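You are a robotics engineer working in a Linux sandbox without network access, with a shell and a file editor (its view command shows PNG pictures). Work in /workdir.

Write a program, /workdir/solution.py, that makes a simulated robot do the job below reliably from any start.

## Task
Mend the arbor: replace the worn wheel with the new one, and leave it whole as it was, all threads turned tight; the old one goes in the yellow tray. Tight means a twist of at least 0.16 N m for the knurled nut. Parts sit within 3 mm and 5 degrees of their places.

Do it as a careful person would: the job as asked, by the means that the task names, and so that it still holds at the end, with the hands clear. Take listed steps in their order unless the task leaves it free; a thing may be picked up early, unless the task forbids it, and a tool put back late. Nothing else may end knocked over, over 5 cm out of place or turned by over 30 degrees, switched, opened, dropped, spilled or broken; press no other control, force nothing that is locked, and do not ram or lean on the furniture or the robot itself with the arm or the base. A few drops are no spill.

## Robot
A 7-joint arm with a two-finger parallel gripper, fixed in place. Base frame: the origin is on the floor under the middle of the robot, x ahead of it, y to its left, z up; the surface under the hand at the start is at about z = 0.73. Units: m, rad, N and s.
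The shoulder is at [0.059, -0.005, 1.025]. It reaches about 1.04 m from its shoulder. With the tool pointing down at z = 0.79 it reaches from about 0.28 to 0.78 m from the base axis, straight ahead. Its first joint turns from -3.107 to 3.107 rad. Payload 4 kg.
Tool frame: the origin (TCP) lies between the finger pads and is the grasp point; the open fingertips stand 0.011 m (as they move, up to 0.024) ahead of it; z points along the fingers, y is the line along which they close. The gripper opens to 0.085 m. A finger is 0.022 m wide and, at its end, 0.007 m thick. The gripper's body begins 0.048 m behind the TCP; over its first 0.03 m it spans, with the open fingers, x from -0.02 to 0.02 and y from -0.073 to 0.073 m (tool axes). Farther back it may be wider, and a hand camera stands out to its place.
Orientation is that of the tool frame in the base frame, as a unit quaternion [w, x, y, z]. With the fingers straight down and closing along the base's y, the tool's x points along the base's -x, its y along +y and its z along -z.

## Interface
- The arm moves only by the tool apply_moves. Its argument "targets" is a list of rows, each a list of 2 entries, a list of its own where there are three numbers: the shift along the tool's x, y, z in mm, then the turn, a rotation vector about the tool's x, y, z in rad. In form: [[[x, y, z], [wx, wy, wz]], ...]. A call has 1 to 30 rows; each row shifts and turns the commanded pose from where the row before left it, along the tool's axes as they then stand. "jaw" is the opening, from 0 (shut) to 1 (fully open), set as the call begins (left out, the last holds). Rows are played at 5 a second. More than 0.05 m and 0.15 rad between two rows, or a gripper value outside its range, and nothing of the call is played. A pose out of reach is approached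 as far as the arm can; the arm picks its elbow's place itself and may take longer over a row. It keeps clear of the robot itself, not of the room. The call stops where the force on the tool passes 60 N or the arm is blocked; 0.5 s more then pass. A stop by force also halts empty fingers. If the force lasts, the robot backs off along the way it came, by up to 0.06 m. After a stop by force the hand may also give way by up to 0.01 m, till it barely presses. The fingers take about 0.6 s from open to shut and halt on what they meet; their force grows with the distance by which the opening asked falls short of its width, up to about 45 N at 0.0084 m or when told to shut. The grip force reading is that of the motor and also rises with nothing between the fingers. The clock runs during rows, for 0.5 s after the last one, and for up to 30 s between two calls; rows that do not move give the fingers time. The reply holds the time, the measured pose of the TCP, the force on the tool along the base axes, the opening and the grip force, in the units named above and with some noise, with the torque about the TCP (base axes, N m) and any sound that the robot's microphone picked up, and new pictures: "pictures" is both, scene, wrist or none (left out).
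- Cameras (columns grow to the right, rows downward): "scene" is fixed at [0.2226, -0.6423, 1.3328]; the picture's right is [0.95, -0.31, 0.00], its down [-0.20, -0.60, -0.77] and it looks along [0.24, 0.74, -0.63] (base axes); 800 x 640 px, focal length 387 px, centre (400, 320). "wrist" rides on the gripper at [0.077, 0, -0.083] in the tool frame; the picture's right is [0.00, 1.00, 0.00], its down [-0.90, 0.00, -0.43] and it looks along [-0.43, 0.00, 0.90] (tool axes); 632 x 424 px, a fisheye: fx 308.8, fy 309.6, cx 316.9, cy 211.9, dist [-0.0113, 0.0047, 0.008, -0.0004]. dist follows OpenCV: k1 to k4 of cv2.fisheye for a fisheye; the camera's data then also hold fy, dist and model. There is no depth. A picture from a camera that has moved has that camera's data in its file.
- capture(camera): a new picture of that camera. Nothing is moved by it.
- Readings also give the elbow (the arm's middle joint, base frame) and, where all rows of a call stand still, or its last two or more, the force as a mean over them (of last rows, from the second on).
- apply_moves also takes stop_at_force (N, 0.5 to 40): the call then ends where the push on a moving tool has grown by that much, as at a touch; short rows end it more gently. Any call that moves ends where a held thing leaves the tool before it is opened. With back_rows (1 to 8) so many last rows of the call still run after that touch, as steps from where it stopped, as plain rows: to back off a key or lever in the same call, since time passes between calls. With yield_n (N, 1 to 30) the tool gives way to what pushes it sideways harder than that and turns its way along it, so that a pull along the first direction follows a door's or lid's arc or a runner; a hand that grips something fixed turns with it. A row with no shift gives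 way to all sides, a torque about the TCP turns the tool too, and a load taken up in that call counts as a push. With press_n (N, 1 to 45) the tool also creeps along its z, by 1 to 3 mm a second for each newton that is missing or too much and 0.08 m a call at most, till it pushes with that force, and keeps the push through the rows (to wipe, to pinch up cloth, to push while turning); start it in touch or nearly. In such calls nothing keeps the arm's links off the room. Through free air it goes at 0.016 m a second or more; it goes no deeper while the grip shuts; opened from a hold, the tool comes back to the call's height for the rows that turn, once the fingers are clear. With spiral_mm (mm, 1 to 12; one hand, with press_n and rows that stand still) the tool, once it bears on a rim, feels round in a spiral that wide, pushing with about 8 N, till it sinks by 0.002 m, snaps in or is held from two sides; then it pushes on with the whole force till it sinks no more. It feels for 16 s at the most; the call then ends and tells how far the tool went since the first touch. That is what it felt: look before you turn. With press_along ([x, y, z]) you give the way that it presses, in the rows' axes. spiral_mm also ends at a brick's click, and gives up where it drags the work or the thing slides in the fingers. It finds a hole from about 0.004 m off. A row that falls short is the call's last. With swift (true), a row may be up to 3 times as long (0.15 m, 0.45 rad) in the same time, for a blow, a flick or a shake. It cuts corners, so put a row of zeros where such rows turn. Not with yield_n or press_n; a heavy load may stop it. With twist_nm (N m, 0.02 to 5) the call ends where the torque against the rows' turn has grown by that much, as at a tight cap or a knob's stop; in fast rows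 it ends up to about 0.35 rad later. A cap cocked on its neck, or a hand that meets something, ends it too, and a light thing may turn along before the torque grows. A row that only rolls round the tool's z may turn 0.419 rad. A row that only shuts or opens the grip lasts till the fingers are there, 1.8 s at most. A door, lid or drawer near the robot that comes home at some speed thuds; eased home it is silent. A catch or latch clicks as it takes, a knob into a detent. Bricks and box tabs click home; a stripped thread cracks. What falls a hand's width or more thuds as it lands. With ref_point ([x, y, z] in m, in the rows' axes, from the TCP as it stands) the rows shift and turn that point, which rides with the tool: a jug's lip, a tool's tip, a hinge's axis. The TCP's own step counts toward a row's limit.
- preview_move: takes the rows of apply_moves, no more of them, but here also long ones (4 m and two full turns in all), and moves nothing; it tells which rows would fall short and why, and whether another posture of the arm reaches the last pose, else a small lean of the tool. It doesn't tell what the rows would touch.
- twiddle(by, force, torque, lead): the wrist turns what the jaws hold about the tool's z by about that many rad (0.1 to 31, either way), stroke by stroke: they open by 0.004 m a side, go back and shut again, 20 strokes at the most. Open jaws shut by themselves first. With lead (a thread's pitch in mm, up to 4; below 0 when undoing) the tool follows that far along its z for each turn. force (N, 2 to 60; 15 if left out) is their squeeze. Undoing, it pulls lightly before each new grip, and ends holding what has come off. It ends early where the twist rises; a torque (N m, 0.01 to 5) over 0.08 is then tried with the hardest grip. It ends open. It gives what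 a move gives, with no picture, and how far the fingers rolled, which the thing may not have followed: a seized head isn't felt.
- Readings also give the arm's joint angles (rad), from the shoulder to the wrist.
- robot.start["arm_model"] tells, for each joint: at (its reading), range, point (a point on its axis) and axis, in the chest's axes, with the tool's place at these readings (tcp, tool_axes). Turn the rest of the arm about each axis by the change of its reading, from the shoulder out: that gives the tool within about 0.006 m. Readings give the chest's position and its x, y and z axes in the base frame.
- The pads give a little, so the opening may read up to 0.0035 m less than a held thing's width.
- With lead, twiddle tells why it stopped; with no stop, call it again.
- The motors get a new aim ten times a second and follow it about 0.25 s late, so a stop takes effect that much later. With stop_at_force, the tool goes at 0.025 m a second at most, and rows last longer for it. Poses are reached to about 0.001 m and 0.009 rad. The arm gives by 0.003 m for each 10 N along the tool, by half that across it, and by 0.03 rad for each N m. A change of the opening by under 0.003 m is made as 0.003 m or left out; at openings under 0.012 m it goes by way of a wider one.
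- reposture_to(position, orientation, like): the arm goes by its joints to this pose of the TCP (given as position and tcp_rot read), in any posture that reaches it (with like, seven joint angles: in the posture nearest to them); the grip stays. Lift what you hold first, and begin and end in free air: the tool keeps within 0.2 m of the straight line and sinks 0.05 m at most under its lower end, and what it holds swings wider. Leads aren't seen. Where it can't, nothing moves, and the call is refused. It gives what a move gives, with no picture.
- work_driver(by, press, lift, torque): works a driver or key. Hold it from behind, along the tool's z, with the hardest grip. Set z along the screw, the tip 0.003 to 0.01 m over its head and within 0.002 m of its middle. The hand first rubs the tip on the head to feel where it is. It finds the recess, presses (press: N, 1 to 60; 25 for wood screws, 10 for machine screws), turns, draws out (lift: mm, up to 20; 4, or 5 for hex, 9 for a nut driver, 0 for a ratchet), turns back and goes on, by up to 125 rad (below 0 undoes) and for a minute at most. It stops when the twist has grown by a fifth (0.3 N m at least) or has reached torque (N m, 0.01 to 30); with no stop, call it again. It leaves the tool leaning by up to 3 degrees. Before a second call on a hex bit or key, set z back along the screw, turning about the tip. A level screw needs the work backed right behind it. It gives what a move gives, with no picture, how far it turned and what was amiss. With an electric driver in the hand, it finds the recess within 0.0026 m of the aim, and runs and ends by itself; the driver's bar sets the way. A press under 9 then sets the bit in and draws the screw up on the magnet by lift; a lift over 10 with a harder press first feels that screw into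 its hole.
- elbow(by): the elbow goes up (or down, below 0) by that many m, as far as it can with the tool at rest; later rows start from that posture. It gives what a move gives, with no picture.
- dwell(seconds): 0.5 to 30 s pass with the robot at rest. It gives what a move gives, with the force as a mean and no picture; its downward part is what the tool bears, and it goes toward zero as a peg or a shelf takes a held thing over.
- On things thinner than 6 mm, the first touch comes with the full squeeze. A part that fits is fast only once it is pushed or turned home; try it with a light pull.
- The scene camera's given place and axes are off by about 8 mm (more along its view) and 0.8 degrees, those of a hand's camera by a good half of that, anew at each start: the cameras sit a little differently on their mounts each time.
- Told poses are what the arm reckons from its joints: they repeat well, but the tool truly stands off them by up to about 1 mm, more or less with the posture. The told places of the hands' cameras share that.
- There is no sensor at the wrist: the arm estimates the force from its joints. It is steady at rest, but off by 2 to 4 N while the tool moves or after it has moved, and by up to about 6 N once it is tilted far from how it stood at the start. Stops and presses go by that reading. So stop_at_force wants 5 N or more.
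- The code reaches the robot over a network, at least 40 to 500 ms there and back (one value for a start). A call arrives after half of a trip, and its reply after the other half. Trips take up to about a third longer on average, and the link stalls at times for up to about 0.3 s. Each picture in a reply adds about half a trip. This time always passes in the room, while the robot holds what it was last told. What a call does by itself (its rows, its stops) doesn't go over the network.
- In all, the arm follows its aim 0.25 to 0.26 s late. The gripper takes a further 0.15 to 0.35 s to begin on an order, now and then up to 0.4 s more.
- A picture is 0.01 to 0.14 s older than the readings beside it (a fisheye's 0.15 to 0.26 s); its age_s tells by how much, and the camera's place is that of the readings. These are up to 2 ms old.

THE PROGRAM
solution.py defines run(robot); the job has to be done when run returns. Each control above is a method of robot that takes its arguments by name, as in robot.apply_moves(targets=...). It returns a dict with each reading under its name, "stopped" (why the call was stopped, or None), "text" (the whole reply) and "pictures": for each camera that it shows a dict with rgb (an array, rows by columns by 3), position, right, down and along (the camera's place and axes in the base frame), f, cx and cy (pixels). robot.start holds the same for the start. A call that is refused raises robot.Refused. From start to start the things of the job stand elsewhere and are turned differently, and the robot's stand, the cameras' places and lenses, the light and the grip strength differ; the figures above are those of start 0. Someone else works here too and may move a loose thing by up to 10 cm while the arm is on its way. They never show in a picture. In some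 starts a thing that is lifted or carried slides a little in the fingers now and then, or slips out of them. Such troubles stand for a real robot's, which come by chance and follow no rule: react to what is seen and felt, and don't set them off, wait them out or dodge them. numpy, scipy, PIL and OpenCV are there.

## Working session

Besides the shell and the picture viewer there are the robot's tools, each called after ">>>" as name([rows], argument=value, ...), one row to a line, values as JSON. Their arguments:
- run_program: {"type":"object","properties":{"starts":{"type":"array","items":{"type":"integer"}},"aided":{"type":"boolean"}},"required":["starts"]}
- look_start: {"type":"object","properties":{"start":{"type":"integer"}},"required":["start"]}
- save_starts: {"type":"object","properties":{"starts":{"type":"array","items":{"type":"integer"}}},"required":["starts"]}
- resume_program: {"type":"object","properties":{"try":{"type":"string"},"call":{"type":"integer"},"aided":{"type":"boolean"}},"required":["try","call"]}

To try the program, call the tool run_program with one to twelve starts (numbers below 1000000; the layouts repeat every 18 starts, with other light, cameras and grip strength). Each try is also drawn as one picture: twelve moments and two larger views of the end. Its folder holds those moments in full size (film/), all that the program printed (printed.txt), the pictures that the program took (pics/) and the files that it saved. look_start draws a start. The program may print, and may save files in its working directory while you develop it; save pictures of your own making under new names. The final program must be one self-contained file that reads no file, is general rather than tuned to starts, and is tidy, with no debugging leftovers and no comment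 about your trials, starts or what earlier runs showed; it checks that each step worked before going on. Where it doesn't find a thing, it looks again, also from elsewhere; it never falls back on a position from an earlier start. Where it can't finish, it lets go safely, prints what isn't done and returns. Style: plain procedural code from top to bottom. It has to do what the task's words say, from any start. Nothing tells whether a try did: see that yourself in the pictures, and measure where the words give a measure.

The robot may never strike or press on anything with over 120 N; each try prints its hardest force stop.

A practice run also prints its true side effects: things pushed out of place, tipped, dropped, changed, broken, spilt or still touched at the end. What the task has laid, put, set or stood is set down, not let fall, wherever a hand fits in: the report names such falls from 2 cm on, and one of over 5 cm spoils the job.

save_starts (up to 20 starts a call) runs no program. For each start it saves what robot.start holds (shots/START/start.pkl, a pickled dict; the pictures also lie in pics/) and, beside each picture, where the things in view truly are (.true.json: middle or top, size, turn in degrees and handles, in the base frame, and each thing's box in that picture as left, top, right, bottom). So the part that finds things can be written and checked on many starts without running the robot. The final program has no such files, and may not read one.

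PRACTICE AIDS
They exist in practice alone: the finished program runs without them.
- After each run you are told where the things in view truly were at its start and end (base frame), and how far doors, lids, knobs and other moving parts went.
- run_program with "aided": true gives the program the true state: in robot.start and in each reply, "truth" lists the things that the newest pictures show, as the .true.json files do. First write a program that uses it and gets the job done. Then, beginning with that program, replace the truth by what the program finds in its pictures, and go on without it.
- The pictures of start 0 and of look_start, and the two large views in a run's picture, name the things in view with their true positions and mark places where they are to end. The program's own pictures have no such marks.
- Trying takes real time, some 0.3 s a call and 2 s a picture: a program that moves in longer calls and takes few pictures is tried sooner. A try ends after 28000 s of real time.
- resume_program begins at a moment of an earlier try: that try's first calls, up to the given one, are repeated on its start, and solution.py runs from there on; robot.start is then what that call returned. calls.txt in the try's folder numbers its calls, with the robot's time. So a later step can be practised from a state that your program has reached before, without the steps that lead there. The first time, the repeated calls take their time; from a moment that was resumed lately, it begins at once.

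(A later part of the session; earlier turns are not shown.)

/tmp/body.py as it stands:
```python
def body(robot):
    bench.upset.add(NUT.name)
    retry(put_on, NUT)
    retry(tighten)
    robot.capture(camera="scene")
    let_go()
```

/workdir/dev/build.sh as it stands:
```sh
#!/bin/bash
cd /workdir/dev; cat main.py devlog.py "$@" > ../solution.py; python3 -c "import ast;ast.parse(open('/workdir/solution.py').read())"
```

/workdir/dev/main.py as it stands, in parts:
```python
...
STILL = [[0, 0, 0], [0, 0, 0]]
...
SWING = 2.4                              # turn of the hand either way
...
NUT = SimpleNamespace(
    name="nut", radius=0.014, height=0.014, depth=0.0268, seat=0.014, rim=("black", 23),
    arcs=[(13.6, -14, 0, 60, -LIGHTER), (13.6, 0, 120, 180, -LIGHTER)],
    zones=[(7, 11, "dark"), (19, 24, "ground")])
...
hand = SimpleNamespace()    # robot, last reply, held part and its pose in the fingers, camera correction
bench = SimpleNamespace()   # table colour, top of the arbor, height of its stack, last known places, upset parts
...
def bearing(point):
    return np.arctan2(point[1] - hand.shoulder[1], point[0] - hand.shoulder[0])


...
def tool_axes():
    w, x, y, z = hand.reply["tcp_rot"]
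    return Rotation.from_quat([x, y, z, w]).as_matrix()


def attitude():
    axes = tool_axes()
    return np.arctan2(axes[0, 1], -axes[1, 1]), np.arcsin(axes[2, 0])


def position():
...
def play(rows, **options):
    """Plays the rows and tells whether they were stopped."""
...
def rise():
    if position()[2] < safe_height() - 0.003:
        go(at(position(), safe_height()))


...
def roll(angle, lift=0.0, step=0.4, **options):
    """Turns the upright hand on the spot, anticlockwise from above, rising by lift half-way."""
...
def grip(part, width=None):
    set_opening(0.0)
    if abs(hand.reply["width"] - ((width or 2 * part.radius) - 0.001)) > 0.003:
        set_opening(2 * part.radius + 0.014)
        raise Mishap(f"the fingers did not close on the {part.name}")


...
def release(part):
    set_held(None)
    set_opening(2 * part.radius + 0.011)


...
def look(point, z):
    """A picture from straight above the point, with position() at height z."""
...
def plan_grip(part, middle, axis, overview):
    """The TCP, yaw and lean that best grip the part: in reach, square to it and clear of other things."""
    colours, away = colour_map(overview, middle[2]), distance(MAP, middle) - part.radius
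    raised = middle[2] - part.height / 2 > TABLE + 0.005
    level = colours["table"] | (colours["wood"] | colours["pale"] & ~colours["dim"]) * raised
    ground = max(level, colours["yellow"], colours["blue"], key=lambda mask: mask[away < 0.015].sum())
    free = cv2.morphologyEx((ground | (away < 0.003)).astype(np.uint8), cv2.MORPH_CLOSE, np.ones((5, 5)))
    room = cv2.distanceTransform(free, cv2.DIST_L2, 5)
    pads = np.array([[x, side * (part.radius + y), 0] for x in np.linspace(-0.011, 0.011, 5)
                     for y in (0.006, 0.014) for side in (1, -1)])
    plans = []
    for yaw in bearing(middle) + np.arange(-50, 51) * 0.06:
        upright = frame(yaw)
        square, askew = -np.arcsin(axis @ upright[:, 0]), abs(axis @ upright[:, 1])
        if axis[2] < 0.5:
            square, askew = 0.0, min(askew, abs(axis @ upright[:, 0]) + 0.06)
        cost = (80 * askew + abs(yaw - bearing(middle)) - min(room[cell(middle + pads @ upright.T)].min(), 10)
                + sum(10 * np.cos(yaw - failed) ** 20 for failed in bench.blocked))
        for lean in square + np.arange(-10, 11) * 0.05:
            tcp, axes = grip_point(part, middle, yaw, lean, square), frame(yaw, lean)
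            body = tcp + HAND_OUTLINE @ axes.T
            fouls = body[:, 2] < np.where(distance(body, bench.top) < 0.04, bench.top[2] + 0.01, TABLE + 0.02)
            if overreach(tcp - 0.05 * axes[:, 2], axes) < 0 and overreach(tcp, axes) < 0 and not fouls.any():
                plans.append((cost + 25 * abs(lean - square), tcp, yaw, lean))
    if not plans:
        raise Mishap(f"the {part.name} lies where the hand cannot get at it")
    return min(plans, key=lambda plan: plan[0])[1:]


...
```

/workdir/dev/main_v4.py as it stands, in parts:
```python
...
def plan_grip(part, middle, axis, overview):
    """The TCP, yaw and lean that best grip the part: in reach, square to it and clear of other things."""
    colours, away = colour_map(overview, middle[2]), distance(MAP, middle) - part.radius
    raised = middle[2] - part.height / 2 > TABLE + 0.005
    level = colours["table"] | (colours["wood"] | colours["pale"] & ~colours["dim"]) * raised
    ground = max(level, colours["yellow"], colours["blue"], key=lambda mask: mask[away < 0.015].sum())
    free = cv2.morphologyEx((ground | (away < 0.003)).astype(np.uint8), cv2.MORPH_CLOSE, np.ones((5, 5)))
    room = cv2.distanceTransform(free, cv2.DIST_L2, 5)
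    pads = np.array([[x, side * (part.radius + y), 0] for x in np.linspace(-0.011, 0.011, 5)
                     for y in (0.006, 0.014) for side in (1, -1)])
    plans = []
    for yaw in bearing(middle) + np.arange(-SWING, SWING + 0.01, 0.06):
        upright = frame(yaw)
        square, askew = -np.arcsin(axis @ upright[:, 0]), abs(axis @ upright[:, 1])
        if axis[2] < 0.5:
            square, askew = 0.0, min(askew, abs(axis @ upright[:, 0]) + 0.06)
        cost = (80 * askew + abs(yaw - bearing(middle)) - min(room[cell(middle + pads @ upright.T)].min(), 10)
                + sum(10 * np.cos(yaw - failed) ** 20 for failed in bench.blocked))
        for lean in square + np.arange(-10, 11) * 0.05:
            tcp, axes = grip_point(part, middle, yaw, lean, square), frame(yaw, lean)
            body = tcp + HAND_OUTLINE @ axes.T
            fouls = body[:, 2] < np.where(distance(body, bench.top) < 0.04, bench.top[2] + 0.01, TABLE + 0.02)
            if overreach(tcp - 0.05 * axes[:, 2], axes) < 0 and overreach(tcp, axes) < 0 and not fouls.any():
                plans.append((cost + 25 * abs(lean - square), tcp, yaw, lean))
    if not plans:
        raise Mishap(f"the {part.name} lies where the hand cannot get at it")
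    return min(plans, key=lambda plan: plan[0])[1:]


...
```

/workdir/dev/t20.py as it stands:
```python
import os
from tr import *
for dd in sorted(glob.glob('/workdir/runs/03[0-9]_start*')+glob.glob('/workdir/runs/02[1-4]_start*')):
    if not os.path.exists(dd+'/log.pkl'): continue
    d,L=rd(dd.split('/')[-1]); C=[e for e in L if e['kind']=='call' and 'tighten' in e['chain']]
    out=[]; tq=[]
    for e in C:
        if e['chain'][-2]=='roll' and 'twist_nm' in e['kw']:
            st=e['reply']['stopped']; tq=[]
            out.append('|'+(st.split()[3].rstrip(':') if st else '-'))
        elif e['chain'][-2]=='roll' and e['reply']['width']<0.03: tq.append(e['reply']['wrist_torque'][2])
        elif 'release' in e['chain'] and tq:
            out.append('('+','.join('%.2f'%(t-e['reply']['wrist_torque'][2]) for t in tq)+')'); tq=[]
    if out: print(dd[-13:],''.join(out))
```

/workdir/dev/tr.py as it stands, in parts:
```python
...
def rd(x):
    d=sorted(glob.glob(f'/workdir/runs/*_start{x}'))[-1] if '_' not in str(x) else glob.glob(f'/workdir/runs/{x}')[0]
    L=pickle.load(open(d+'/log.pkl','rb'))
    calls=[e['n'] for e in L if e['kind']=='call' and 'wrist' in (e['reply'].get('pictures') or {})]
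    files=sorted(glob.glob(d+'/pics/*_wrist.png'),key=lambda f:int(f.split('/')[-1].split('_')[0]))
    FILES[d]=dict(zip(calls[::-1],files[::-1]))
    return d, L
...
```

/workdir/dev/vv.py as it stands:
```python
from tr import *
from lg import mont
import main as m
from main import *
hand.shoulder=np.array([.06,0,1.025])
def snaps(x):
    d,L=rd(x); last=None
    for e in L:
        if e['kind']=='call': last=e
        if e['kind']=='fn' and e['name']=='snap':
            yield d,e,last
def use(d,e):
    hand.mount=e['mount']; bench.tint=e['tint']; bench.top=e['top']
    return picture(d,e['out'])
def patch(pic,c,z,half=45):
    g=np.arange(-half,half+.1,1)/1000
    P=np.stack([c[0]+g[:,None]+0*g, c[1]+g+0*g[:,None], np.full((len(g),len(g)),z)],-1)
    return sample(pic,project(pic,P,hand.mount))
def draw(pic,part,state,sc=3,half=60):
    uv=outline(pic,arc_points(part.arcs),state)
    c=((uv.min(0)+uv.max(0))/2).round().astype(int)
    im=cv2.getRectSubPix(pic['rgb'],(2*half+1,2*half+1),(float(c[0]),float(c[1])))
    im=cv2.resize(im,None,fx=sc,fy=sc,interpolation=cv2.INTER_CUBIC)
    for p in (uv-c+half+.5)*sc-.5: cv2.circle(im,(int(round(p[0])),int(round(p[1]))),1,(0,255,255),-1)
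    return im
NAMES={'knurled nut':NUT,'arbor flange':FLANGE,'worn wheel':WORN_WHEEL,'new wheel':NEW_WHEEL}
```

```bash
cd /workdir/dev && cp main.py main_v5_pre.py && python3 - <<'E'
s=open('main.py').read()
a="for yaw in bearing(middle) + np.arange(-50, 51) * 0.06:"
b="for yaw in bearing(middle) + np.arange(-SWING, SWING + 0.01, 0.06):"
assert a in s; s=s.replace(a,b)
a='''def attitude():
    axes = tool_axes()
    return np.arctan2(axes[0, 1], -axes[1, 1]), np.arcsin(axes[2, 0])
'''
b='''def attitude():
    """The hand's yaw, within half a turn of its bearing, and its lean."""
    axes, behind = tool_axes(), bearing(hand.reply["position"]) - np.pi
    return behind + (np.arctan2(axes[0, 1], -axes[1, 1]) - behind) % (2 * np.pi), np.arcsin(axes[2, 0])
'''
assert a in s; s=s.replace(a,b)
open('main.py','w').write(s)
E
awk 'length>120' main.py; ./build.sh; cat devlog.py; cat t9.py
```

```text
# ---------------------------------------------------------------- DEV
import pickle as _pk, traceback as _tb, sys as _sys
_LOG = []
_N = SimpleNamespace(call=0)
def _slim(v):
    if isinstance(v, dict): return {k: _slim(x) for k, x in v.items() if k not in ("rgb", "image")}
    if isinstance(v, (list, tuple)): return [_slim(x) for x in v]
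    if isinstance(v, SimpleNamespace): return v.name
    if callable(v): return getattr(v, "__name__", "fn")
    return v
class _Proxy:
    def __init__(self, robot): self._r = robot; self.start = robot.start; self.Refused = robot.Refused
    def __getattr__(self, name):
        def call(**kw):
            chain = []; f = _sys._getframe(1)
            while f:
                if f.f_code.co_name in _FUNCS: chain.append(f.f_code.co_name)
                f = f.f_back
            r = getattr(self._r, name)(**kw); _N.call += 1
            for p in (r.get("pictures") or {}).values(): p["call"] = _N.call
            _LOG.append(dict(kind="call", n=_N.call, name=name, kw=kw, reply=_slim(dict(r)), chain=chain[::-1], part=_slim(getattr(hand, "part", None))))
            return r
        return call
_FUNCS = {k for k, v in list(globals().items()) if callable(v) and getattr(v, "__globals__", None) is globals() and not k.startswith("_")}
def _wrap(name):
    f = globals()[name]
    def g(*a, **k):
        try: out = f(*a, **k)
        except Mishap as e:
            _LOG.append(dict(kind="mishap", name=name, n=_N.call, text=str(e))); raise
        _LOG.append(dict(kind="fn", name=name, n=_N.call, args=_slim(a), kw=k, out=_slim(out), mount=hand.mount.copy(), tint=bench.tint, top=bench.top.copy(), offset=hand.offset.copy(), pitch=hand.pitch))
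        return out
    globals()[name] = g
for _n in ("fit", "spot_part", "spot_arbor", "tray_outline", "check_grip", "plan_grip", "stack_height", "lower", "take_off", "put_on", "tighten", "stow_worn_wheel", "measure_arbor", "snap", "set_down", "take_stock", "standing_outline", "shows_flat_face", "tip"):
    _wrap(_n)
_run = run
def run(robot):
    try:
        _run(_Proxy(robot))
        if "_after" in globals(): _after(hand.robot)
    except Exception:
        print(_tb.format_exc()[-1500:])
    finally:
        _pk.dump(_LOG, open("log.pkl", "wb"))
# summary of a batch: final tilts, mishaps, where slipped parts landed, twist
from vv import *
for dd in sorted(glob.glob(f'/workdir/runs/{sys.argv[1]}_start*')):
    d,L=rd(dd.split('/')[-1]); T={}; out=[]; pend=[]; last=None; tw=[]; seen=set()
    for i,e in enumerate(L):
        if e['kind']=='call':
            t=truth(e['reply']) if e['name']=='capture' else {}; T.update(t)
            for k in list(pend):
                if k in t: out.append(f"->{k}{t[k]['centre']}/{t[k]['tilt']}"); pend.remove(k)
            if e['name']!='capture': last=e
            if 'tighten' in e['chain'] and e['name']=='apply_moves' and e['chain'][-2]=='roll' and len(e['kw']['targets']) in(6,12) and 'twist_nm' not in e['kw'] and e['reply']['width']<.03: tw.append(e['reply']['wrist_torque'][2])
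        if e['kind']=='mishap' and e['n'] not in seen:
            seen.add(e['n']); out.append(f"[{e['n']} {e['text'][:40]}]")
            if 'slipped' in e['text']:
                pend.append([k for k,p in NAMES.items() if p.name==last['part']][0]); out.append(f"at{R(last['reply']['position'],3)} {'>'.join(last['chain'][2:-2])}")
    print(dd[-9:],'tilts',[T[k]['tilt'] for k in NAMES if k in T],'Tz',tw[-3:],*out)
```

>>> run_program(starts=[4100,4101,4102,4103,4104,4105,4106,4107,4108,4109,4110,4111], aided=true)

```text
start 4100: the program ran to its end; ended at 622 s after 286 calls; force stops 0; side effects: none; picture: runs/035_start4100/film.png
truly, at the start (base frame, m): arbor middle [0.543, -0.043, 0.796], turned -94.0 degrees; new wheel middle [0.524, 0.208, 0.747], turned 133.0 degrees; arbor flange middle [0.543, -0.043, 0.844], turned -94.0 degrees; knurled nut middle [0.543, -0.043, 0.857], turned -94.0 degrees; worn wheel middle [0.543, -0.043, 0.83], turned -94.0 degrees; tray top [0.624, -0.217, 0.734], turned -68.0 degrees; wheel board middle [0.563, 0.184, 0.74], turned -99.0 degrees
truly, at the end (base frame, m): arbor middle [0.543, -0.043, 0.796], turned -94.0 degrees; new wheel middle [0.543, -0.043, 0.83], turned -168.0 degrees; arbor flange middle [0.543, -0.043, 0.844], turned 8.0 degrees; knurled nut middle [0.543, -0.043, 0.857], turned -150.0 degrees; worn wheel middle [0.624, -0.216, 0.742], turned -63.0 degrees; tray top [0.624, -0.217, 0.734], turned -68.0 degrees; yellow tray middle [0.624, -0.217, 0.745], turned -68.0 degrees
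Done: the new wheel is on, the nut is tight and the worn wheel is in the tray.

start 4101: the program ran to its end; ended at 678 s after 335 calls; force stops 0; side effects: none; picture: runs/035_start4101/film.png
truly, at the start (base frame, m): arbor middle [0.651, -0.042, 0.796], turned -119.0 degrees; new wheel middle [0.517, 0.225, 0.747], turned -57.0 degrees; arbor flange middle [0.651, -0.042, 0.844], turned -119.0 degrees; knurled nut middle [0.651, -0.042, 0.857], turned -119.0 degrees; worn wheel middle [0.651, -0.042, 0.83], turned -119.0 degrees; tray top [0.53, -0.293, 0.734], turned -64.0 degrees; wheel board middle [0.557, 0.201, 0.74], turned -123.0 degrees
truly, at the end (base frame, m): arbor middle [0.651, -0.042, 0.796], turned -119.0 degrees; new wheel middle [0.651, -0.042, 0.83], turned -42.0 degrees; arbor flange middle [0.651, -0.042, 0.844], turned -19.0 degrees; knurled nut middle [0.651, -0.042, 0.857], turned -136.0 degrees; worn wheel middle [0.532, -0.293, 0.742], turned -88.0 degrees; tray top [0.531, -0.293, 0.734], turned -64.0 degrees; yellow tray middle [0.531, -0.293, 0.745], turned -64.0 degrees
Trying again: the fingers do not get round the new wheel.
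Trying again: the nut slipped out of the fingers.
Done: the new wheel is on, the nut is tight and the worn wheel is in the tray.

start 4102: the program ran to its end; ended at 678 s after 335 calls; force stops 0; side effects: none; picture: runs/035_start4102/film.png
truly, at the start (base frame, m): arbor middle [0.715, -0.104, 0.796], turned -48.0 degrees; new wheel middle [0.683, 0.043, 0.747], turned 158.0 degrees; arbor flange middle [0.715, -0.104, 0.844], turned -48.0 degrees; knurled nut middle [0.715, -0.104, 0.857], turned -48.0 degrees; worn wheel middle [0.715, -0.104, 0.83], turned -48.0 degrees; tray top [0.707, -0.281, 0.734], turned -81.0 degrees
truly, at the end (base frame, m): arbor middle [0.715, -0.104, 0.796], turned -48.0 degrees; new wheel middle [0.715, -0.103, 0.83], turned -116.0 degrees; arbor flange middle [0.715, -0.104, 0.844], turned 49.0 degrees; knurled nut middle [0.715, -0.104, 0.857], turned -63.0 degrees; worn wheel middle [0.707, -0.281, 0.742], turned -31.0 degrees; tray top [0.708, -0.281, 0.734], turned -81.0 degrees; yellow tray middle [0.708, -0.281, 0.745], turned -81.0 degrees
Trying again: the new wheel slipped out of the fingers.
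Trying again: the fingers did not close on the nut.
Done: the new wheel is on, the nut is tight and the worn wheel is in the tray.

start 4103: the program ran to its end; ended at 621 s after 304 calls; force stops 0; side effects: none; picture: runs/035_start4103/film.png
truly, at the start (base frame, m): arbor middle [0.646, 0.081, 0.796], turned -84.0 degrees; new wheel middle [0.515, 0.216, 0.746], turned 37.0 degrees; arbor flange middle [0.646, 0.081, 0.844], turned -84.0 degrees; knurled nut middle [0.646, 0.081, 0.857], turned -84.0 degrees; worn wheel middle [0.646, 0.081, 0.83], turned -84.0 degrees; tray top [0.574, -0.197, 0.734], turned -71.0 degrees; yellow tray middle [0.574, -0.197, 0.745], turned -71.0 degrees
truly, at the end (base frame, m): arbor middle [0.646, 0.081, 0.796], turned -84.0 degrees; new wheel middle [0.646, 0.081, 0.83], turned 132.0 degrees; arbor flange middle [0.646, 0.081, 0.844], turned 21.0 degrees; knurled nut middle [0.646, 0.081, 0.857], turned -97.0 degrees; worn wheel middle [0.574, -0.197, 0.742], turned -73.0 degrees; tray top [0.574, -0.197, 0.734], turned -71.0 degrees; yellow tray middle [0.574, -0.197, 0.745], turned -71.0 degrees
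Trying again: the nut slipped out of the fingers.
Done: the new wheel is on, the nut is tight and the worn wheel is in the tray.

start 4104: the program ran to its end; ended at 549 s after 289 calls; force stops 0; side effects: none; picture: runs/035_start4104/film.png
truly, at the start (base frame, m): arbor middle [0.569, 0.021, 0.796], turned -80.0 degrees; new wheel middle [0.49, 0.233, 0.747], turned -4.0 degrees; arbor flange middle [0.569, 0.021, 0.844], turned -80.0 degrees; knurled nut middle [0.569, 0.021, 0.857], turned -80.0 degrees; worn wheel middle [0.569, 0.021, 0.83], turned -80.0 degrees; tray top [0.51, -0.231, 0.734], turned -98.0 degrees; yellow tray middle [0.51, -0.231, 0.745], turned -98.0 degrees
truly, at the end (base frame, m): arbor middle [0.569, 0.021, 0.796], turned -80.0 degrees; new wheel middle [0.569, 0.021, 0.83], turned 91.0 degrees; arbor flange middle [0.569, 0.021, 0.844], turned 22.0 degrees; knurled nut middle [0.569, 0.021, 0.857], turned -98.0 degrees; worn wheel middle [0.513, -0.23, 0.742], turned -91.0 degrees; tray top [0.51, -0.231, 0.734], turned -98.0 degrees; yellow tray middle [0.51, -0.231, 0.745], turned -98.0 degrees
Done: the new wheel is on, the nut is tight and the worn wheel is in the tray.

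start 4105: the program ran to its end; ended at 978 s after 502 calls; force stops 0; side effects: none; picture: runs/035_start4105/film.png
truly, at the start (base frame, m): arbor middle [0.754, -0.11, 0.796], turned -150.0 degrees; arbor flange middle [0.754, -0.11, 0.816], turned -150.0 degrees; new wheel middle [0.68, 0.043, 0.747], turned 128.0 degrees; arbor flange middle [0.754, -0.11, 0.844], turned -150.0 degrees; knurled nut middle [0.754, -0.11, 0.857], turned -150.0 degrees; worn wheel middle [0.754, -0.11, 0.83], turned -150.0 degrees; tray top [0.709, -0.343, 0.734], turned -90.0 degrees
truly, at the end (base frame, m): arbor middle [0.754, -0.11, 0.796], turned -150.0 degrees; new wheel middle [0.754, -0.11, 0.83], turned -155.0 degrees; arbor flange middle [0.754, -0.11, 0.844], turned 3.0 degrees; knurled nut middle [0.754, -0.11, 0.857], turned -175.0 degrees; worn wheel middle [0.71, -0.343, 0.742], turned -139.0 degrees; tray top [0.709, -0.343, 0.734], turned -90.0 degrees; yellow tray middle [0.709, -0.343, 0.745], turned -90.0 degrees
Trying again: the flange slipped out of the fingers.
Trying again: the flange slipped out of the fingers.
Trying again: the flange lay upside down.
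Trying again: the nut does not come tight.
Done: the new wheel is on, the nut is tight and the worn wheel is in the tray.

start 4106: the program ran to its end; ended at 609 s after 279 calls; force stops 0; side effects: none; picture: runs/035_start4106/film.png
truly, at the start (base frame, m): arbor middle [0.699, -0.155, 0.796], turned -115.0 degrees; new wheel middle [0.527, 0.139, 0.747], turned -26.0 degrees; arbor flange middle [0.699, -0.155, 0.844], turned -115.0 degrees; knurled nut middle [0.699, -0.155, 0.857], turned -115.0 degrees; worn wheel middle [0.699, -0.155, 0.83], turned -115.0 degrees; tray top [0.584, -0.398, 0.734], turned -72.0 degrees; wheel board middle [0.541, 0.127, 0.74], turned -121.0 degrees
truly, at the end (base frame, m): arbor middle [0.699, -0.155, 0.796], turned -115.0 degrees; new wheel middle [0.699, -0.155, 0.83], turned 31.0 degrees; arbor flange middle [0.699, -0.155, 0.844], turned -33.0 degrees; knurled nut middle [0.699, -0.155, 0.857], turned -119.0 degrees; worn wheel middle [0.584, -0.4, 0.742], turned -86.0 degrees; tray top [0.584, -0.399, 0.734], turned -72.0 degrees; yellow tray middle [0.584, -0.399, 0.745], turned -72.0 degrees
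Trying again: the nut slipped out of the fingers.
Done: the new wheel is on, the nut is tight and the worn wheel is in the tray.

start 4107: the program ran to its end; ended at 656 s after 314 calls; force stops 0; side effects: none; picture: runs/035_start4107/film.png
truly, at the start (base frame, m): arbor middle [0.63, 0.034, 0.796], turned -57.0 degrees; new wheel middle [0.576, 0.208, 0.747], turned -44.0 degrees; arbor flange middle [0.63, 0.034, 0.844], turned -57.0 degrees; knurled nut middle [0.63, 0.034, 0.857], turned -57.0 degrees; worn wheel middle [0.63, 0.034, 0.83], turned -57.0 degrees; tray top [0.498, -0.195, 0.734], turned -85.0 degrees
truly, at the end (base frame, m): arbor middle [0.63, 0.034, 0.796], turned -57.0 degrees; new wheel middle [0.63, 0.034, 0.83], turned 28.0 degrees; arbor flange middle [0.63, 0.034, 0.844], turned 49.0 degrees; knurled nut middle [0.63, 0.034, 0.857], turned 175.0 degrees; worn wheel middle [0.499, -0.195, 0.742], turned -56.0 degrees; tray top [0.498, -0.195, 0.734], turned -85.0 degrees; yellow tray middle [0.498, -0.195, 0.745], turned -85.0 degrees
Trying again: the new wheel slipped out of the fingers.
Trying again: the new wheel is not where it was seen.
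Done: the new wheel is on, the nut is tight and the worn wheel is in the tray.

start 4108: the program ran to its end; ended at 641 s after 310 calls; force stops 0; side effects: none; picture: runs/035_start4108/film.png
truly, at the start (base frame, m): arbor middle [0.675, -0.137, 0.796], turned -61.0 degrees; new wheel middle [0.778, 0.06, 0.746], turned -127.0 degrees; arbor flange middle [0.675, -0.137, 0.844], turned -61.0 degrees; knurled nut middle [0.675, -0.137, 0.857], turned -61.0 degrees; worn wheel middle [0.675, -0.137, 0.83], turned -61.0 degrees; tray top [0.7, -0.359, 0.734], turned -93.0 degrees
truly, at the end (base frame, m): arbor middle [0.675, -0.137, 0.796], turned -61.0 degrees; new wheel middle [0.675, -0.137, 0.83], turned -33.0 degrees; arbor flange middle [0.675, -0.137, 0.844], turned 41.0 degrees; knurled nut middle [0.675, -0.137, 0.857], turned -93.0 degrees; worn wheel middle [0.701, -0.358, 0.742], turned -50.0 degrees; tray top [0.7, -0.359, 0.734], turned -93.0 degrees; yellow tray middle [0.7, -0.359, 0.745], turned -93.0 degrees
Done: the new wheel is on, the nut is tight and the worn wheel is in the tray.

start 4109: the program ran to its end; ended at 665 s after 306 calls; force stops 0; side effects: none; picture: runs/035_start4109/film.png
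truly, at the start (base frame, m): arbor middle [0.666, 0.065, 0.796], turned -104.0 degrees; new wheel middle [0.55, 0.191, 0.747], turned -97.0 degrees; arbor flange middle [0.666, 0.065, 0.844], turned -104.0 degrees; knurled nut middle [0.666, 0.065, 0.857], turned -104.0 degrees; worn wheel middle [0.666, 0.065, 0.83], turned -104.0 degrees; tray top [0.62, -0.144, 0.734], turned -103.0 degrees; wheel board middle [0.606, 0.268, 0.74], turned -100.0 degrees
truly, at the end (base frame, m): arbor middle [0.666, 0.065, 0.796], turned -104.0 degrees; new wheel middle [0.666, 0.065, 0.83], turned -22.0 degrees; arbor flange middle [0.666, 0.065, 0.844], turned -3.0 degrees; knurled nut middle [0.666, 0.065, 0.857], turned 112.0 degrees; worn wheel middle [0.621, -0.142, 0.742], turned -123.0 degrees; tray top [0.621, -0.144, 0.734], turned -103.0 degrees; yellow tray middle [0.621, -0.144, 0.745], turned -103.0 degrees
Trying again: the fingers did not close on the flange.
Done: the new wheel is on, the nut is tight and the worn wheel is in the tray.

start 4110: the program ran to its end; ended at 705 s after 383 calls; force stops 0; side effects: none; picture: runs/035_start4110/film.png
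truly, at the start (base frame, m): arbor middle [0.672, -0.092, 0.796], turned -136.0 degrees; new wheel middle [0.745, 0.061, 0.747], turned 90.0 degrees; arbor flange middle [0.672, -0.092, 0.844], turned -136.0 degrees; knurled nut middle [0.672, -0.092, 0.857], turned -136.0 degrees; worn wheel middle [0.672, -0.092, 0.83], turned -136.0 degrees; tray top [0.659, -0.346, 0.734], turned -74.0 degrees
truly, at the end (base frame, m): arbor middle [0.672, -0.092, 0.796], turned -136.0 degrees; new wheel middle [0.673, -0.092, 0.83], turned 161.0 degrees; arbor flange middle [0.672, -0.092, 0.844], turned -36.0 degrees; knurled nut middle [0.672, -0.092, 0.857], turned -121.0 degrees; worn wheel middle [0.66, -0.347, 0.742], turned -113.0 degrees; tray top [0.66, -0.347, 0.734], turned -74.0 degrees; yellow tray middle [0.66, -0.347, 0.745], turned -74.0 degrees
Trying again: the flange slipped out of the fingers.
Trying again: the nut slipped out of the fingers.
Trying again: the nut slipped out of the fingers.
Done: the new wheel is on, the nut is tight and the worn wheel is in the tray.

start 4111: the program ran to its end; ended at 621 s after 322 calls; force stops 0; side effects: none; picture: runs/035_start4111/film.png
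truly, at the start (base frame, m): arbor middle [0.633, -0.15, 0.796], turned -95.0 degrees; new wheel middle [0.588, 0.052, 0.747], turned -20.0 degrees; arbor flange middle [0.633, -0.15, 0.844], turned -95.0 degrees; knurled nut middle [0.633, -0.15, 0.857], turned -95.0 degrees; worn wheel middle [0.633, -0.15, 0.83], turned -95.0 degrees; tray top [0.546, -0.33, 0.734], turned -91.0 degrees; yellow tray middle [0.546, -0.33, 0.745], turned -91.0 degrees
truly, at the end (base frame, m): arbor middle [0.633, -0.15, 0.796], turned -95.0 degrees; new wheel middle [0.633, -0.15, 0.83], turned 54.0 degrees; arbor flange middle [0.633, -0.15, 0.844], turned 6.0 degrees; knurled nut middle [0.633, -0.15, 0.857], turned -121.0 degrees; worn wheel middle [0.548, -0.329, 0.742], turned -79.0 degrees; tray top [0.547, -0.331, 0.734], turned -91.0 degrees; yellow tray middle [0.547, -0.331, 0.745], turned -91.0 degrees
Done: the new wheel is on, the nut is tight and the worn wheel is in the tray.
```

```bash
cd /workdir/dev && python3 t20.py | grep 035 ; python3 t20.py | tail -12; python3 t9.py 035
```

```text
035_start4100 |9(0.03)|-|-|-|-|-|-|-|5(0.01)|2(0.19)|1(0.44)
035_start4101 |-|-|6(0.00)|6(0.01)|7(0.02)|3(0.01)|-|-|-|12(0.46)|2(0.46)
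035_start4102 |9(0.02)|-|-|2(0.01)|-|-|-|-|-|4(0.14)|1(0.22)|1(0.25)
035_start4103 |-|-|-|-|-|-|-|-|5(0.20)|2(0.30)
035_start4104 |-|-|-|-|-|-|-|-|6(0.57)|1(0.32)
035_start4105 |-|-|-|-|-|-|-|3(0.03)|12(0.46)|1(0.09)|1(0.06)|1(0.04)|1(0.09)|1(0.16)|1(0.03)|1(0.03)|1(0.14)|1(0.09)|1(0.07)|1(-0.03)|1(0.16)|1(0.07)|1(0.06)|1(0.15)|1(0.05)|1(0.18)|1(-0.03)|1(0.12)|1(0.23)|1(0.15)|1(0.00)|1(0.08)|1(0.10)|1(0.25)
035_start4106 |-|-|-|-|-|-|-|-|6(0.48)|2(0.36)
035_start4107 |-|-|-|-|-|-|-|-|10(0.38)|2(0.25)
035_start4108 |-|-|-|11(-0.03)|-|-|-|-|3(0.33)|1(0.13)|1(0.07)|1(0.10)|1(0.06)|1(0.18)
035_start4109 |-|-|-|-|-|-|-|-|6(0.44)|1(0.17)|1(0.23)
035_start4110 |-|-|-|-|-|-|-|-|7(0.39)|1(0.19)
035_start4111 |-|-|-|-|-|12(-0.01)|-|-|3(0.40)|2(0.07)|2(0.04)|1(0.04)|2(0.11)|1(0.08)|1(0.05)|1(0.02)|2(0.33)
035_start4100 |9(0.03)|-|-|-|-|-|-|-|5(0.01)|2(0.19)|1(0.44)
035_start4101 |-|-|6(0.00)|6(0.01)|7(0.02)|3(0.01)|-|-|-|12(0.46)|2(0.46)
035_start4102 |9(0.02)|-|-|2(0.01)|-|-|-|-|-|4(0.14)|1(0.22)|1(0.25)
035_start4103 |-|-|-|-|-|-|-|-|5(0.20)|2(0.30)
035_start4104 |-|-|-|-|-|-|-|-|6(0.57)|1(0.32)
035_start4105 |-|-|-|-|-|-|-|3(0.03)|12(0.46)|1(0.09)|1(0.06)|1(0.04)|1(0.09)|1(0.16)|1(0.03)|1(0.03)|1(0.14)|1(0.09)|1(0.07)|1(-0.03)|1(0.16)|1(0.07)|1(0.06)|1(0.15)|1(0.05)|1(0.18)|1(-0.03)|1(0.12)|1(0.23)|1(0.15)|1(0.00)|1(0.08)|1(0.10)|1(0.25)
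035_start4106 |-|-|-|-|-|-|-|-|6(0.48)|2(0.36)
035_start4107 |-|-|-|-|-|-|-|-|10(0.38)|2(0.25)
035_start4108 |-|-|-|11(-0.03)|-|-|-|-|3(0.33)|1(0.13)|1(0.07)|1(0.10)|1(0.06)|1(0.18)
035_start4109 |-|-|-|-|-|-|-|-|6(0.44)|1(0.17)|1(0.23)
035_start4110 |-|-|-|-|-|-|-|-|7(0.39)|1(0.19)
035_start4111 |-|-|-|-|-|12(-0.01)|-|-|3(0.40)|2(0.07)|2(0.04)|1(0.04)|2(0.11)|1(0.08)|1(0.05)|1(0.02)|2(0.33)
start4100 tilts [0, 0, 0, 0] Tz []
start4101 tilts [0, 0, 0, 0] Tz [] [139 the fingers do not get round the new whe] [220 the nut slipped out of the fingers] at[0.496, -0.031, 0.803] retry>put_on>pick_up ->knurled nut[0.493, -0.065, 0.737]/0
start4102 tilts [0, 0, 0, 0] Tz [] [147 the new wheel slipped out of the fingers] at[0.684, 0.043, 0.901] retry>put_on>slide_on>travel>rise ->new wheel[0.681, 0.044, 0.747]/0 [221 the fingers did not close on the nut]
start4103 tilts [0, 0, 0, 0] Tz [] [200 the nut slipped out of the fingers] at[0.487, 0.06, 0.886] retry>put_on>slide_on>travel>rise ->knurled nut[0.484, 0.066, 0.737]/0
start4104 tilts [0, 0, 0, 0] Tz []
start4105 tilts [0, 0, 0, 0] Tz [] [96 the flange slipped out of the fingers] at[0.641, -0.154, 0.903] retry>take_off>park>set_down>travel ->arbor flange[0.652, -0.166, 0.736]/180 [169 the flange slipped out of the fingers] at[0.651, -0.166, 0.803] retry>put_on>pick_up ->arbor flange[0.646, -0.203, 0.736]/180 [221 the flange lay upside down] [385 the nut does not come tight]
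start4106 tilts [0, 0, 0, 0] Tz [] [75 the nut slipped out of the fingers] at[0.545, -0.118, 0.81] retry>take_off>park>set_down>travel ->knurled nut[0.55, -0.133, 0.737]/0
start4107 tilts [0, 0, 0, 0] Tz [] [144 the new wheel slipped out of the fingers] at[0.575, 0.209, 0.808] retry>put_on>pick_up ->new wheel[0.577, 0.206, 0.747]/0 [156 the new wheel is not where it was seen]
start4108 tilts [0, 0, 0, 0] Tz []
start4109 tilts [0, 0, 0, 0] Tz [] [171 the fingers did not close on the flange]
start4110 tilts [0, 0, 0, 0] Tz [] [169 the flange slipped out of the fingers] at[0.525, -0.15, 0.901] retry>put_on>slide_on>travel>rise ->arbor flange[0.526, -0.156, 0.736]/0 [216 the nut slipped out of the fingers] at[0.524, -0.067, 0.804] retry>put_on>pick_up ->knurled nut[0.518, -0.064, 0.744]/90 [279 the nut slipped out of the fingers] at[0.518, -0.133, 0.893] retry>put_on>slide_on>travel>rise ->knurled nut[0.52, -0.134, 0.737]/0
start4111 tilts [0, 0, 0, 0] Tz []
```

```bash
cd /workdir/dev && cat tr.py; cat > t21.py <<'E'
from tr import *
import sys
d,L=rd(sys.argv[1]); C=[e for e in L if e['kind']=='call' and 'tighten' in e['chain']]
from scipy.spatial.transform import Rotation as Ro
for e in C[int(sys.argv[2]):int(sys.argv[3])]:
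    r=e['reply']; w,x,y,z=r['tcp_rot']; ax=Ro.from_quat([x,y,z,w]).as_matrix()
    print(e['n'],e['chain'][-2:],len(e['kw'].get('targets',[])),'yaw %.3f'%np.arctan2(ax[0,1],-ax[1,1]),'z %.4f'%r['position'][2],'F',np.round(r['contact_force'],1),'T',np.round(r['wrist_torque'],2),'w %.4f'%r['width'],'g',r['gripper_force'],str(r['stopped'])[:50])
E
python3 t21.py 035_start4105 40 110
```

```text
import pickle, sys, glob, numpy as np, json
from PIL import Image
FILES={}
def rd(x):
    d=sorted(glob.glob(f'/workdir/runs/*_start{x}'))[-1] if '_' not in str(x) else glob.glob(f'/workdir/runs/{x}')[0]
    L=pickle.load(open(d+'/log.pkl','rb'))
    calls=[e['n'] for e in L if e['kind']=='call' and 'wrist' in (e['reply'].get('pictures') or {})]
    files=sorted(glob.glob(d+'/pics/*_wrist.png'),key=lambda f:int(f.split('/')[-1].split('_')[0]))
    FILES[d]=dict(zip(calls[::-1],files[::-1]))
    return d, L
def picture(d,p):
    import cv2
    p=dict(p); p['rgb']=np.array(Image.open(FILES[d][p['call']]).convert('RGB'))
    p['image']=cv2.GaussianBlur(p['rgb'].astype(np.float32),(0,0),0.8); p['image']=np.dstack([p['image'],p['image'].std(-1)]); return p
def truth(r): return {('lower' if t['name']=='arbor flange' and t['centre'][2]==0.816 else t['name']):t for t in r.get('truth',[])}
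def R(x,n=4): return np.round(np.array(x,float),n).tolist()
def line(e):
    if e['kind']=='call':
        r=e['reply']; kw={k:(round(v,3) if isinstance(v,float) else v) for k,v in e['kw'].items() if k!='targets'}
        ch='>'.join(c for c in e['chain'][1:] if c not in('retry','play'))[-46:]
        if 'position' not in r:
            return f"{e['n']} SNAP {ch} "+' '.join(f"{k[:6]}{t['centre']}/{t['tilt']}" for k,t in truth(r).items() if k in('knurled nut','arbor flange','new wheel','worn wheel'))
        return f"{e['n']} {r['time_s']:.0f}s {ch} x{len(e['kw'].get('targets',[]))} {kw or ''} p{R(r['position'])} F{R(r['contact_force'],0)} Tz{r['wrist_torque'][2]} w{r['width']} {(r['stopped'] or '')[:70]}"
    if e['kind']=='mishap': return f"   !! {e['name']}: {e['text']}"
    if e['name']=='fit': return f"   fit {e['args'][0]} n{len(e['args'][1])} {R(e['out'][0][:5])} q{e['out'][1]:.2f}"+(f" mount{R(e['out'][0][5:]*1000,1)}" if e['args'][0]=='arbor' else '')
    if e['name']=='check_grip': return f"   check_grip {e['out']} {R(e['offset']*1000,1)} {e['pitch']:.3f}"
    if e['name'] in('snap','lower'): return None
    return f"   {e['name']} {e['out']}"
if __name__=='__main__':
    d,L=rd(sys.argv[1]); a,b=int(sys.argv[2]),int(sys.argv[3])
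    for e in L:
        if a<=e['n']<=b and line(e): print(line(e))
321 ['roll', 'play'] 12 yaw 1.305 z 0.8779 F [-2.4 -2.8 -0.7] T [ 0.47 -0.17  0.1 ] w 0.0281 g 38.4 stopped in row 3: the torque grew by the amount as
322 ['roll', 'play'] 21 yaw 0.551 z 0.8777 F [-3.3 -2.1 -0.7] T [ 0.39 -0.3   0.17] w 0.0281 g 37.7 None
323 ['set_opening', 'play'] 1 yaw 0.551 z 0.8777 F [-3.3 -2.1 -0.7] T [ 0.42 -0.33  0.14] w 0.0386 g 0.0 None
324 ['roll', 'play'] 6 yaw 2.241 z 0.8780 F [-2.8 -2.5  0.5] T [ 0.36 -0.37  0.01] w 0.0386 g 0.2 None
325 ['go', 'play'] 2 yaw 2.239 z 0.8783 F [-1.1 -2.3  0.1] T [ 0.35 -0.02  0.05] w 0.0386 g 0.0 None
326 ['set_opening', 'play'] 1 yaw 2.241 z 0.8786 F [-0.1 -0.8  0.1] T [ 0.21 -0.37  0.07] w 0.0277 g 38.0 None
327 ['roll', 'play'] 12 yaw -1.666 z 0.8776 F [-1.3 -2.5  0.6] T [ 0.41 -0.33 -0.2 ] w 0.0273 g 37.5 stopped in row 12: the torque grew by the amount a
328 ['roll', 'play'] 21 yaw -2.401 z 0.8774 F [-2.6 -2.7  0.1] T [ 0.46 -0.36  0.51] w 0.0277 g 37.9 None
329 ['set_opening', 'play'] 1 yaw -2.420 z 0.8774 F [-2.1 -2.1 -0.2] T [ 0.43 -0.28  0.05] w 0.0386 g 0.1 None
330 ['roll', 'play'] 13 yaw 2.244 z 0.8779 F [-2.2 -1.8 -1.2] T [ 0.45 -0.22  0.15] w 0.0386 g 0.1 None
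331 ['go', 'play'] 2 yaw 2.242 z 0.8779 F [-0.9 -2.2 -2.3] T [ 0.48 -0.01  0.18] w 0.0386 g 0.0 None
332 ['set_opening', 'play'] 1 yaw 2.242 z 0.8791 F [-2.3 -1.9  0.9] T [ 0.5  -0.35  0.15] w 0.0281 g 37.1 None
333 ['roll', 'play'] 12 yaw 2.204 z 0.8788 F [-0.4 -2.8 -0.5] T [ 0.4  -0.18 -0.24] w 0.0277 g 37.8 stopped in row 1: the torque grew by the amount as
334 ['roll', 'play'] 21 yaw 1.452 z 0.8786 F [-0.9 -3.3 -1.8] T [ 0.47 -0.14  0.12] w 0.0273 g 37.2 None
335 ['set_opening', 'play'] 1 yaw 1.452 z 0.8787 F [-0.9 -3.5 -1.7] T [ 0.48 -0.12  0.03] w 0.0394 g 0.0 None
336 ['roll', 'play'] 3 yaw 2.244 z 0.8791 F [-3.1 -4.1 -0.8] T [ 0.64 -0.35  0.01] w 0.0394 g 0.0 None
337 ['go', 'play'] 2 yaw 2.242 z 0.8778 F [-0.8 -0.7 -1.5] T [ 0.22 -0.02 -0.02] w 0.0394 g 0.0 None
338 ['set_opening', 'play'] 1 yaw 2.244 z 0.8784 F [ 0.4 -1.7  0.1] T [ 0.44 -0.29 -0.02] w 0.0281 g 37.3 None
339 ['roll', 'play'] 13 yaw 2.223 z 0.8782 F [-1.4 -2.3 -1.2] T [ 0.6  -0.2  -0.27] w 0.0277 g 38.6 stopped in row 1: the torque grew by the amount as
340 ['roll', 'play'] 21 yaw 1.469 z 0.8782 F [ 0.4 -3.6 -1.5] T [ 0.72 -0.1   0.05] w 0.0277 g 38.1 None
341 ['set_opening', 'play'] 1 yaw 1.469 z 0.8782 F [-0.5 -4.  -1.7] T [ 0.72 -0.1  -0.01] w 0.0398 g 0.0 None
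342 ['roll', 'play'] 3 yaw 2.239 z 0.8785 F [-3.3 -3.1  1.7] T [ 0.56 -0.46  0.08] w 0.0398 g 0.1 None
343 ['go', 'play'] 2 yaw 2.248 z 0.8783 F [-1.1 -4.  -1.3] T [ 0.7  -0.11  0.05] w 0.0398 g 0.1 None
344 ['set_opening', 'play'] 1 yaw 2.248 z 0.8784 F [-0.1 -3.9 -0.6] T [ 0.78 -0.29  0.04] w 0.0281 g 38.0 None
345 ['roll', 'play'] 13 yaw 2.219 z 0.8784 F [-0.8 -0.8 -0.6] T [ 0.45 -0.18 -0.1 ] w 0.0277 g 38.1 stopped in row 1: the torque grew by the amount as
346 ['roll', 'play'] 21 yaw 1.460 z 0.8782 F [ 1.4 -2.2 -0.9] T [ 0.37 -0.31  0.12] w 0.0273 g 37.7 None
347 ['set_opening', 'play'] 1 yaw 1.460 z 0.8781 F [-2.3 -1.8 -1.6] T [ 0.39 -0.32  0.08] w 0.0394 g 0.1 None
348 ['roll', 'play'] 3 yaw 2.251 z 0.8785 F [-1.7 -2.7  0.8] T [ 0.44 -0.22  0.09] w 0.0394 g 0.0 None
349 ['go', 'play'] 2 yaw 2.238 z 0.8779 F [-2.5 -2.2 -0.8] T [ 0.43 -0.18  0.15] w 0.0394 g 0.0 None
350 ['set_opening', 'play'] 1 yaw 2.238 z 0.8785 F [ 0.5 -0.9 -1.5] T [ 0.4  -0.21  0.15] w 0.0281 g 38.7 None
351 ['roll', 'play'] 12 yaw 2.206 z 0.8784 F [-2.2 -2.2 -0.4] T [ 0.55 -0.27 -0.18] w 0.0277 g 38.1 stopped in row 1: the torque grew by the amount as
352 ['roll', 'play'] 21 yaw 1.455 z 0.8782 F [ 2.6 -1.4  1.8] T [ 0.43 -0.19  0.07] w 0.0273 g 37.4 None
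353 ['set_opening', 'play'] 1 yaw 1.455 z 0.8788 F [-1.5 -2.9 -1.8] T [ 0.49 -0.13 -0.02] w 0.0394 g 0.1 None
354 ['roll', 'play'] 3 yaw 2.248 z 0.8781 F [-1.9 -1.5 -0.8] T [ 0.31 -0.38  0.22] w 0.0394 g 0.1 None
355 ['go', 'play'] 2 yaw 2.237 z 0.8790 F [-2.4 -3.3  0.4] T [ 0.47 -0.4   0.11] w 0.0394 g 0.1 None
356 ['set_opening', 'play'] 1 yaw 2.237 z 0.8793 F [-0.4 -2.5  0.5] T [ 0.5  -0.46  0.11] w 0.0281 g 38.1 None
357 ['roll', 'play'] 12 yaw 2.186 z 0.8791 F [-2.5 -1.2  0.5] T [ 0.47 -0.29 -0.23] w 0.0277 g 38.1 stopped in row 1: the torque grew by the amount as
358 ['roll', 'play'] 21 yaw 1.434 z 0.8788 F [-1.5 -2.7 -1.3] T [ 0.54 -0.24  0.19] w 0.0273 g 38.1 None
359 ['set_opening', 'play'] 1 yaw 1.434 z 0.8793 F [-0.8 -2.1  0. ] T [ 0.42 -0.07  0.03] w 0.0394 g 0.1 None
360 ['roll', 'play'] 4 yaw 2.241 z 0.8789 F [-3.3 -2.8  1.2] T [ 0.38 -0.34 -0.03] w 0.0394 g 0.2 None
361 ['go', 'play'] 2 yaw 2.239 z 0.8789 F [-2.7 -3.1 -1.3] T [ 0.43 -0.15  0.1 ] w 0.0394 g 0.1 None
362 ['set_opening', 'play'] 1 yaw 2.241 z 0.8788 F [ 0.8 -2.9  1.4] T [ 0.56 -0.16  0.06] w 0.0281 g 37.5 None
363 ['roll', 'play'] 12 yaw 2.204 z 0.8787 F [-3.9  0.1 -0.6] T [ 0.48 -0.54 -0.21] w 0.0277 g 37.7 stopped in row 1: the torque grew by the amount as
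364 ['roll', 'play'] 21 yaw 1.452 z 0.8785 F [-1.2 -3.2  0.4] T [ 0.57 -0.05  0.14] w 0.0273 g 37.8 None
365 ['set_opening', 'play'] 1 yaw 1.452 z 0.8789 F [-2.8 -3.2  0.3] T [ 0.72 -0.27  0.11] w 0.0394 g 0.0 None
366 ['roll', 'play'] 3 yaw 2.239 z 0.8788 F [-2.3 -5.3 -0.8] T [ 0.82 -0.39  0.15] w 0.0394 g 0.0 None
367 ['go', 'play'] 2 yaw 2.248 z 0.8785 F [-1.7 -2.7  0.1] T [ 0.45 -0.26  0.06] w 0.0394 g 0.1 None
368 ['set_opening', 'play'] 1 yaw 2.250 z 0.8786 F [ 0.2 -3.  -0.5] T [ 0.71 -0.44  0.11] w 0.0281 g 38.4 None
369 ['roll', 'play'] 13 yaw 2.213 z 0.8786 F [-2.2 -1.7  1.8] T [ 0.48 -0.38 -0.12] w 0.0277 g 37.3 stopped in row 1: the torque grew by the amount as
370 ['roll', 'play'] 21 yaw 1.460 z 0.8783 F [-1.9 -3.9 -1.6] T [ 0.62 -0.42  0.11] w 0.0273 g 38.1 None
371 ['set_opening', 'play'] 1 yaw 1.460 z 0.8782 F [-2.9 -3.9 -1.4] T [ 0.64 -0.44  0.08] w 0.0394 g 0.0 None
372 ['roll', 'play'] 3 yaw 2.239 z 0.8784 F [-5.2 -4.  -1.7] T [ 0.58 -0.64  0.02] w 0.0394 g 0.1 None
373 ['go', 'play'] 2 yaw 2.246 z 0.8788 F [-3.1 -4.5 -0.5] T [ 0.67 -0.31 -0.02] w 0.0394 g 0.0 None
374 ['set_opening', 'play'] 1 yaw 2.246 z 0.8791 F [ 0.7 -2.2 -0.7] T [ 0.47 -0.18 -0.03] w 0.0281 g 38.3 None
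375 ['roll', 'play'] 13 yaw 2.210 z 0.8791 F [-1.1 -1.8 -0.2] T [ 0.41 -0.2  -0.13] w 0.0277 g 38.0 stopped in row 1: the torque grew by the amount as
376 ['roll', 'play'] 21 yaw 1.449 z 0.8788 F [ 0.4 -3.9 -1. ] T [ 0.56 -0.37  0.15] w 0.0273 g 38.0 None
377 ['set_opening', 'play'] 1 yaw 1.449 z 0.8789 F [-2.7 -2.  -0.2] T [ 0.37 -0.36  0.01] w 0.0394 g 0.0 None
378 ['roll', 'play'] 3 yaw 2.248 z 0.8791 F [-0.3 -0.9  0.4] T [ 0.2   0.03 -0.06] w 0.0394 g 0.2 None
379 ['go', 'play'] 2 yaw 2.238 z 0.8783 F [-1.8 -2.1  0.2] T [ 0.33 -0.26  0.1 ] w 0.0394 g 0.0 None
380 ['set_opening', 'play'] 1 yaw 2.238 z 0.8784 F [-1.9 -1.  -0.6] T [ 0.21 -0.38  0.08] w 0.0281 g 38.2 None
381 ['roll', 'play'] 12 yaw 2.223 z 0.8784 F [-3.  -1.3  0.9] T [ 0.32 -0.49 -0.13] w 0.0277 g 38.0 stopped in row 1: the torque grew by the amount as
382 ['roll', 'play'] 21 yaw 1.469 z 0.8781 F [-1.3 -3.4  0.3] T [ 0.51 -0.16  0.25] w 0.0277 g 38.1 None
383 ['set_opening', 'play'] 1 yaw 1.460 z 0.8784 F [-0.9 -1.8  0.6] T [ 0.38 -0.03  0.16] w 0.0398 g 0.0 None
384 ['roll', 'play'] 3 yaw 2.251 z 0.8781 F [-1.  -3.3 -0.3] T [ 0.52 -0.08  0.13] w 0.0398 g 0.1 None
385 ['go', 'play'] 2 yaw 2.242 z 0.8790 F [-1.2 -3.4 -1.1] T [ 0.58 -0.12  0.03] w 0.0398 g 0.0 None
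386 ['go', 'play'] 2 yaw 2.241 z 0.9007 F [-2.1 -1.6 -0.2] T [ 0.24 -0.26  0.09] w 0.0398 g 0.1 None
387 ['set_opening', 'play'] 1 yaw 2.241 z 0.9004 F [-2.1 -1.7 -0.2] T [ 0.26 -0.26  0.09] w 0.0183 g 0.1 None
388 ['go', 'play'] 2 yaw 2.241 z 0.9005 F [-2.2 -1.6 -0.4] T [ 0.24 -0.28  0.09] w 0.0183 g 0.1 None
389 ['go', 'play'] 22 yaw 2.241 z 0.8887 F [-2.8 -3.7  1.3] T [ 0.7  -0.23  0.14] w 0.0183 g 0.1 stopped in row 8: the force on the tool changed by
390 ['go', 'play'] 18 yaw 2.241 z 0.8886 F [-2.2 -3.4  2.2] T [ 0.59 -0.26  0.12] w 0.0183 g 0.2 stopped in row 4: the force on the tool changed by
```

```bash
cd /workdir/dev && cat resume.py; ls /workdir/runs/035_start4105; sed -n 328,334p /workdir/runs/035_start4105/calls.txt
```

```text
# usage: resume.py RUN CALL body.py  -> solution.py that restores the state of that moment and runs body(robot)
import sys, subprocess
from tr import *
d,L=rd(sys.argv[1]); n=int(sys.argv[2])
fn=[e for e in L if e['kind']=='fn' and e['n']<=n][-1]
call=[e for e in L if e['kind']=='call' and e['n']==n][0]
places={}
for e in L:
    if e['kind']=='call' and e['n']<=n:
        for k,t in truth(e['reply']).items():
            key={'knurled nut':'nut','arbor flange':'flange','worn wheel':'worn wheel','new wheel':'new wheel','yellow tray':'tray'}.get(k)
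            if key: places[key]=list(t.get('centre',t.get('top')))[:2]
pre=f'''
def _restore(robot):
    hand.robot, hand.reply, hand.shoulder, hand.mount = robot, robot.start, np.array([0.059,0,1.025]), np.array({fn['mount'].tolist()})
    hand.aim = attitude()
    part = {{p.name:p for p in (NUT,FLANGE,WORN_WHEEL,NEW_WHEEL)}}.get({call['part']!r})
    set_held(part, {fn['offset'].tolist()} if part else (0,0,0), {float(fn['pitch'])} if part else 0.0)
    bench.tint, bench.top, bench.stack = {tuple(float(x) for x in fn['tint'])}, np.array({fn['top'].tolist()}), None
    bench.upset = set()
    bench.places, bench.blocked = {{k:np.array(v) for k,v in {places}.items()}}, []
def _run(robot):
    _restore(robot); body(robot)
'''
open('/tmp/extra.py','w').write(pre+open(sys.argv[3]).read())
subprocess.run(['/workdir/dev/build.sh','/tmp/extra.py'])
calls.txt
film
film.png
log.pkl
pics
printed.txt
solution.py
328 670.9 s apply_moves
329 672.0 s apply_moves
330 677.5 s apply_moves
331 678.5 s apply_moves
332 679.6 s apply_moves
333 680.5 s apply_moves
334 685.3 s apply_moves
```

```bash
cd /workdir/dev && cat > /tmp/b1.py <<'E'
def body(robot):
    for rep in range(2):
        out=[]
        for i in range(36):
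            play([[[0,0,0],[0,0,0.04]], STILL])
            out.append((round(attitude()[0],2), round(hand.reply["wrist_torque"][2],2), round(hand.reply["width"]*1000,1)))
        print(out)
        release(NUT); print(hand.reply["wrist_torque"][2])
        roll(2.0-attitude()[0]); grip(NUT); print(hand.reply["wrist_torque"][2])
    release(NUT); rise(); look(bench.top[:2], 0.95)
E
python3 resume.py 035_start4105 332 /tmp/b1.py
```

```text
(no output)
```

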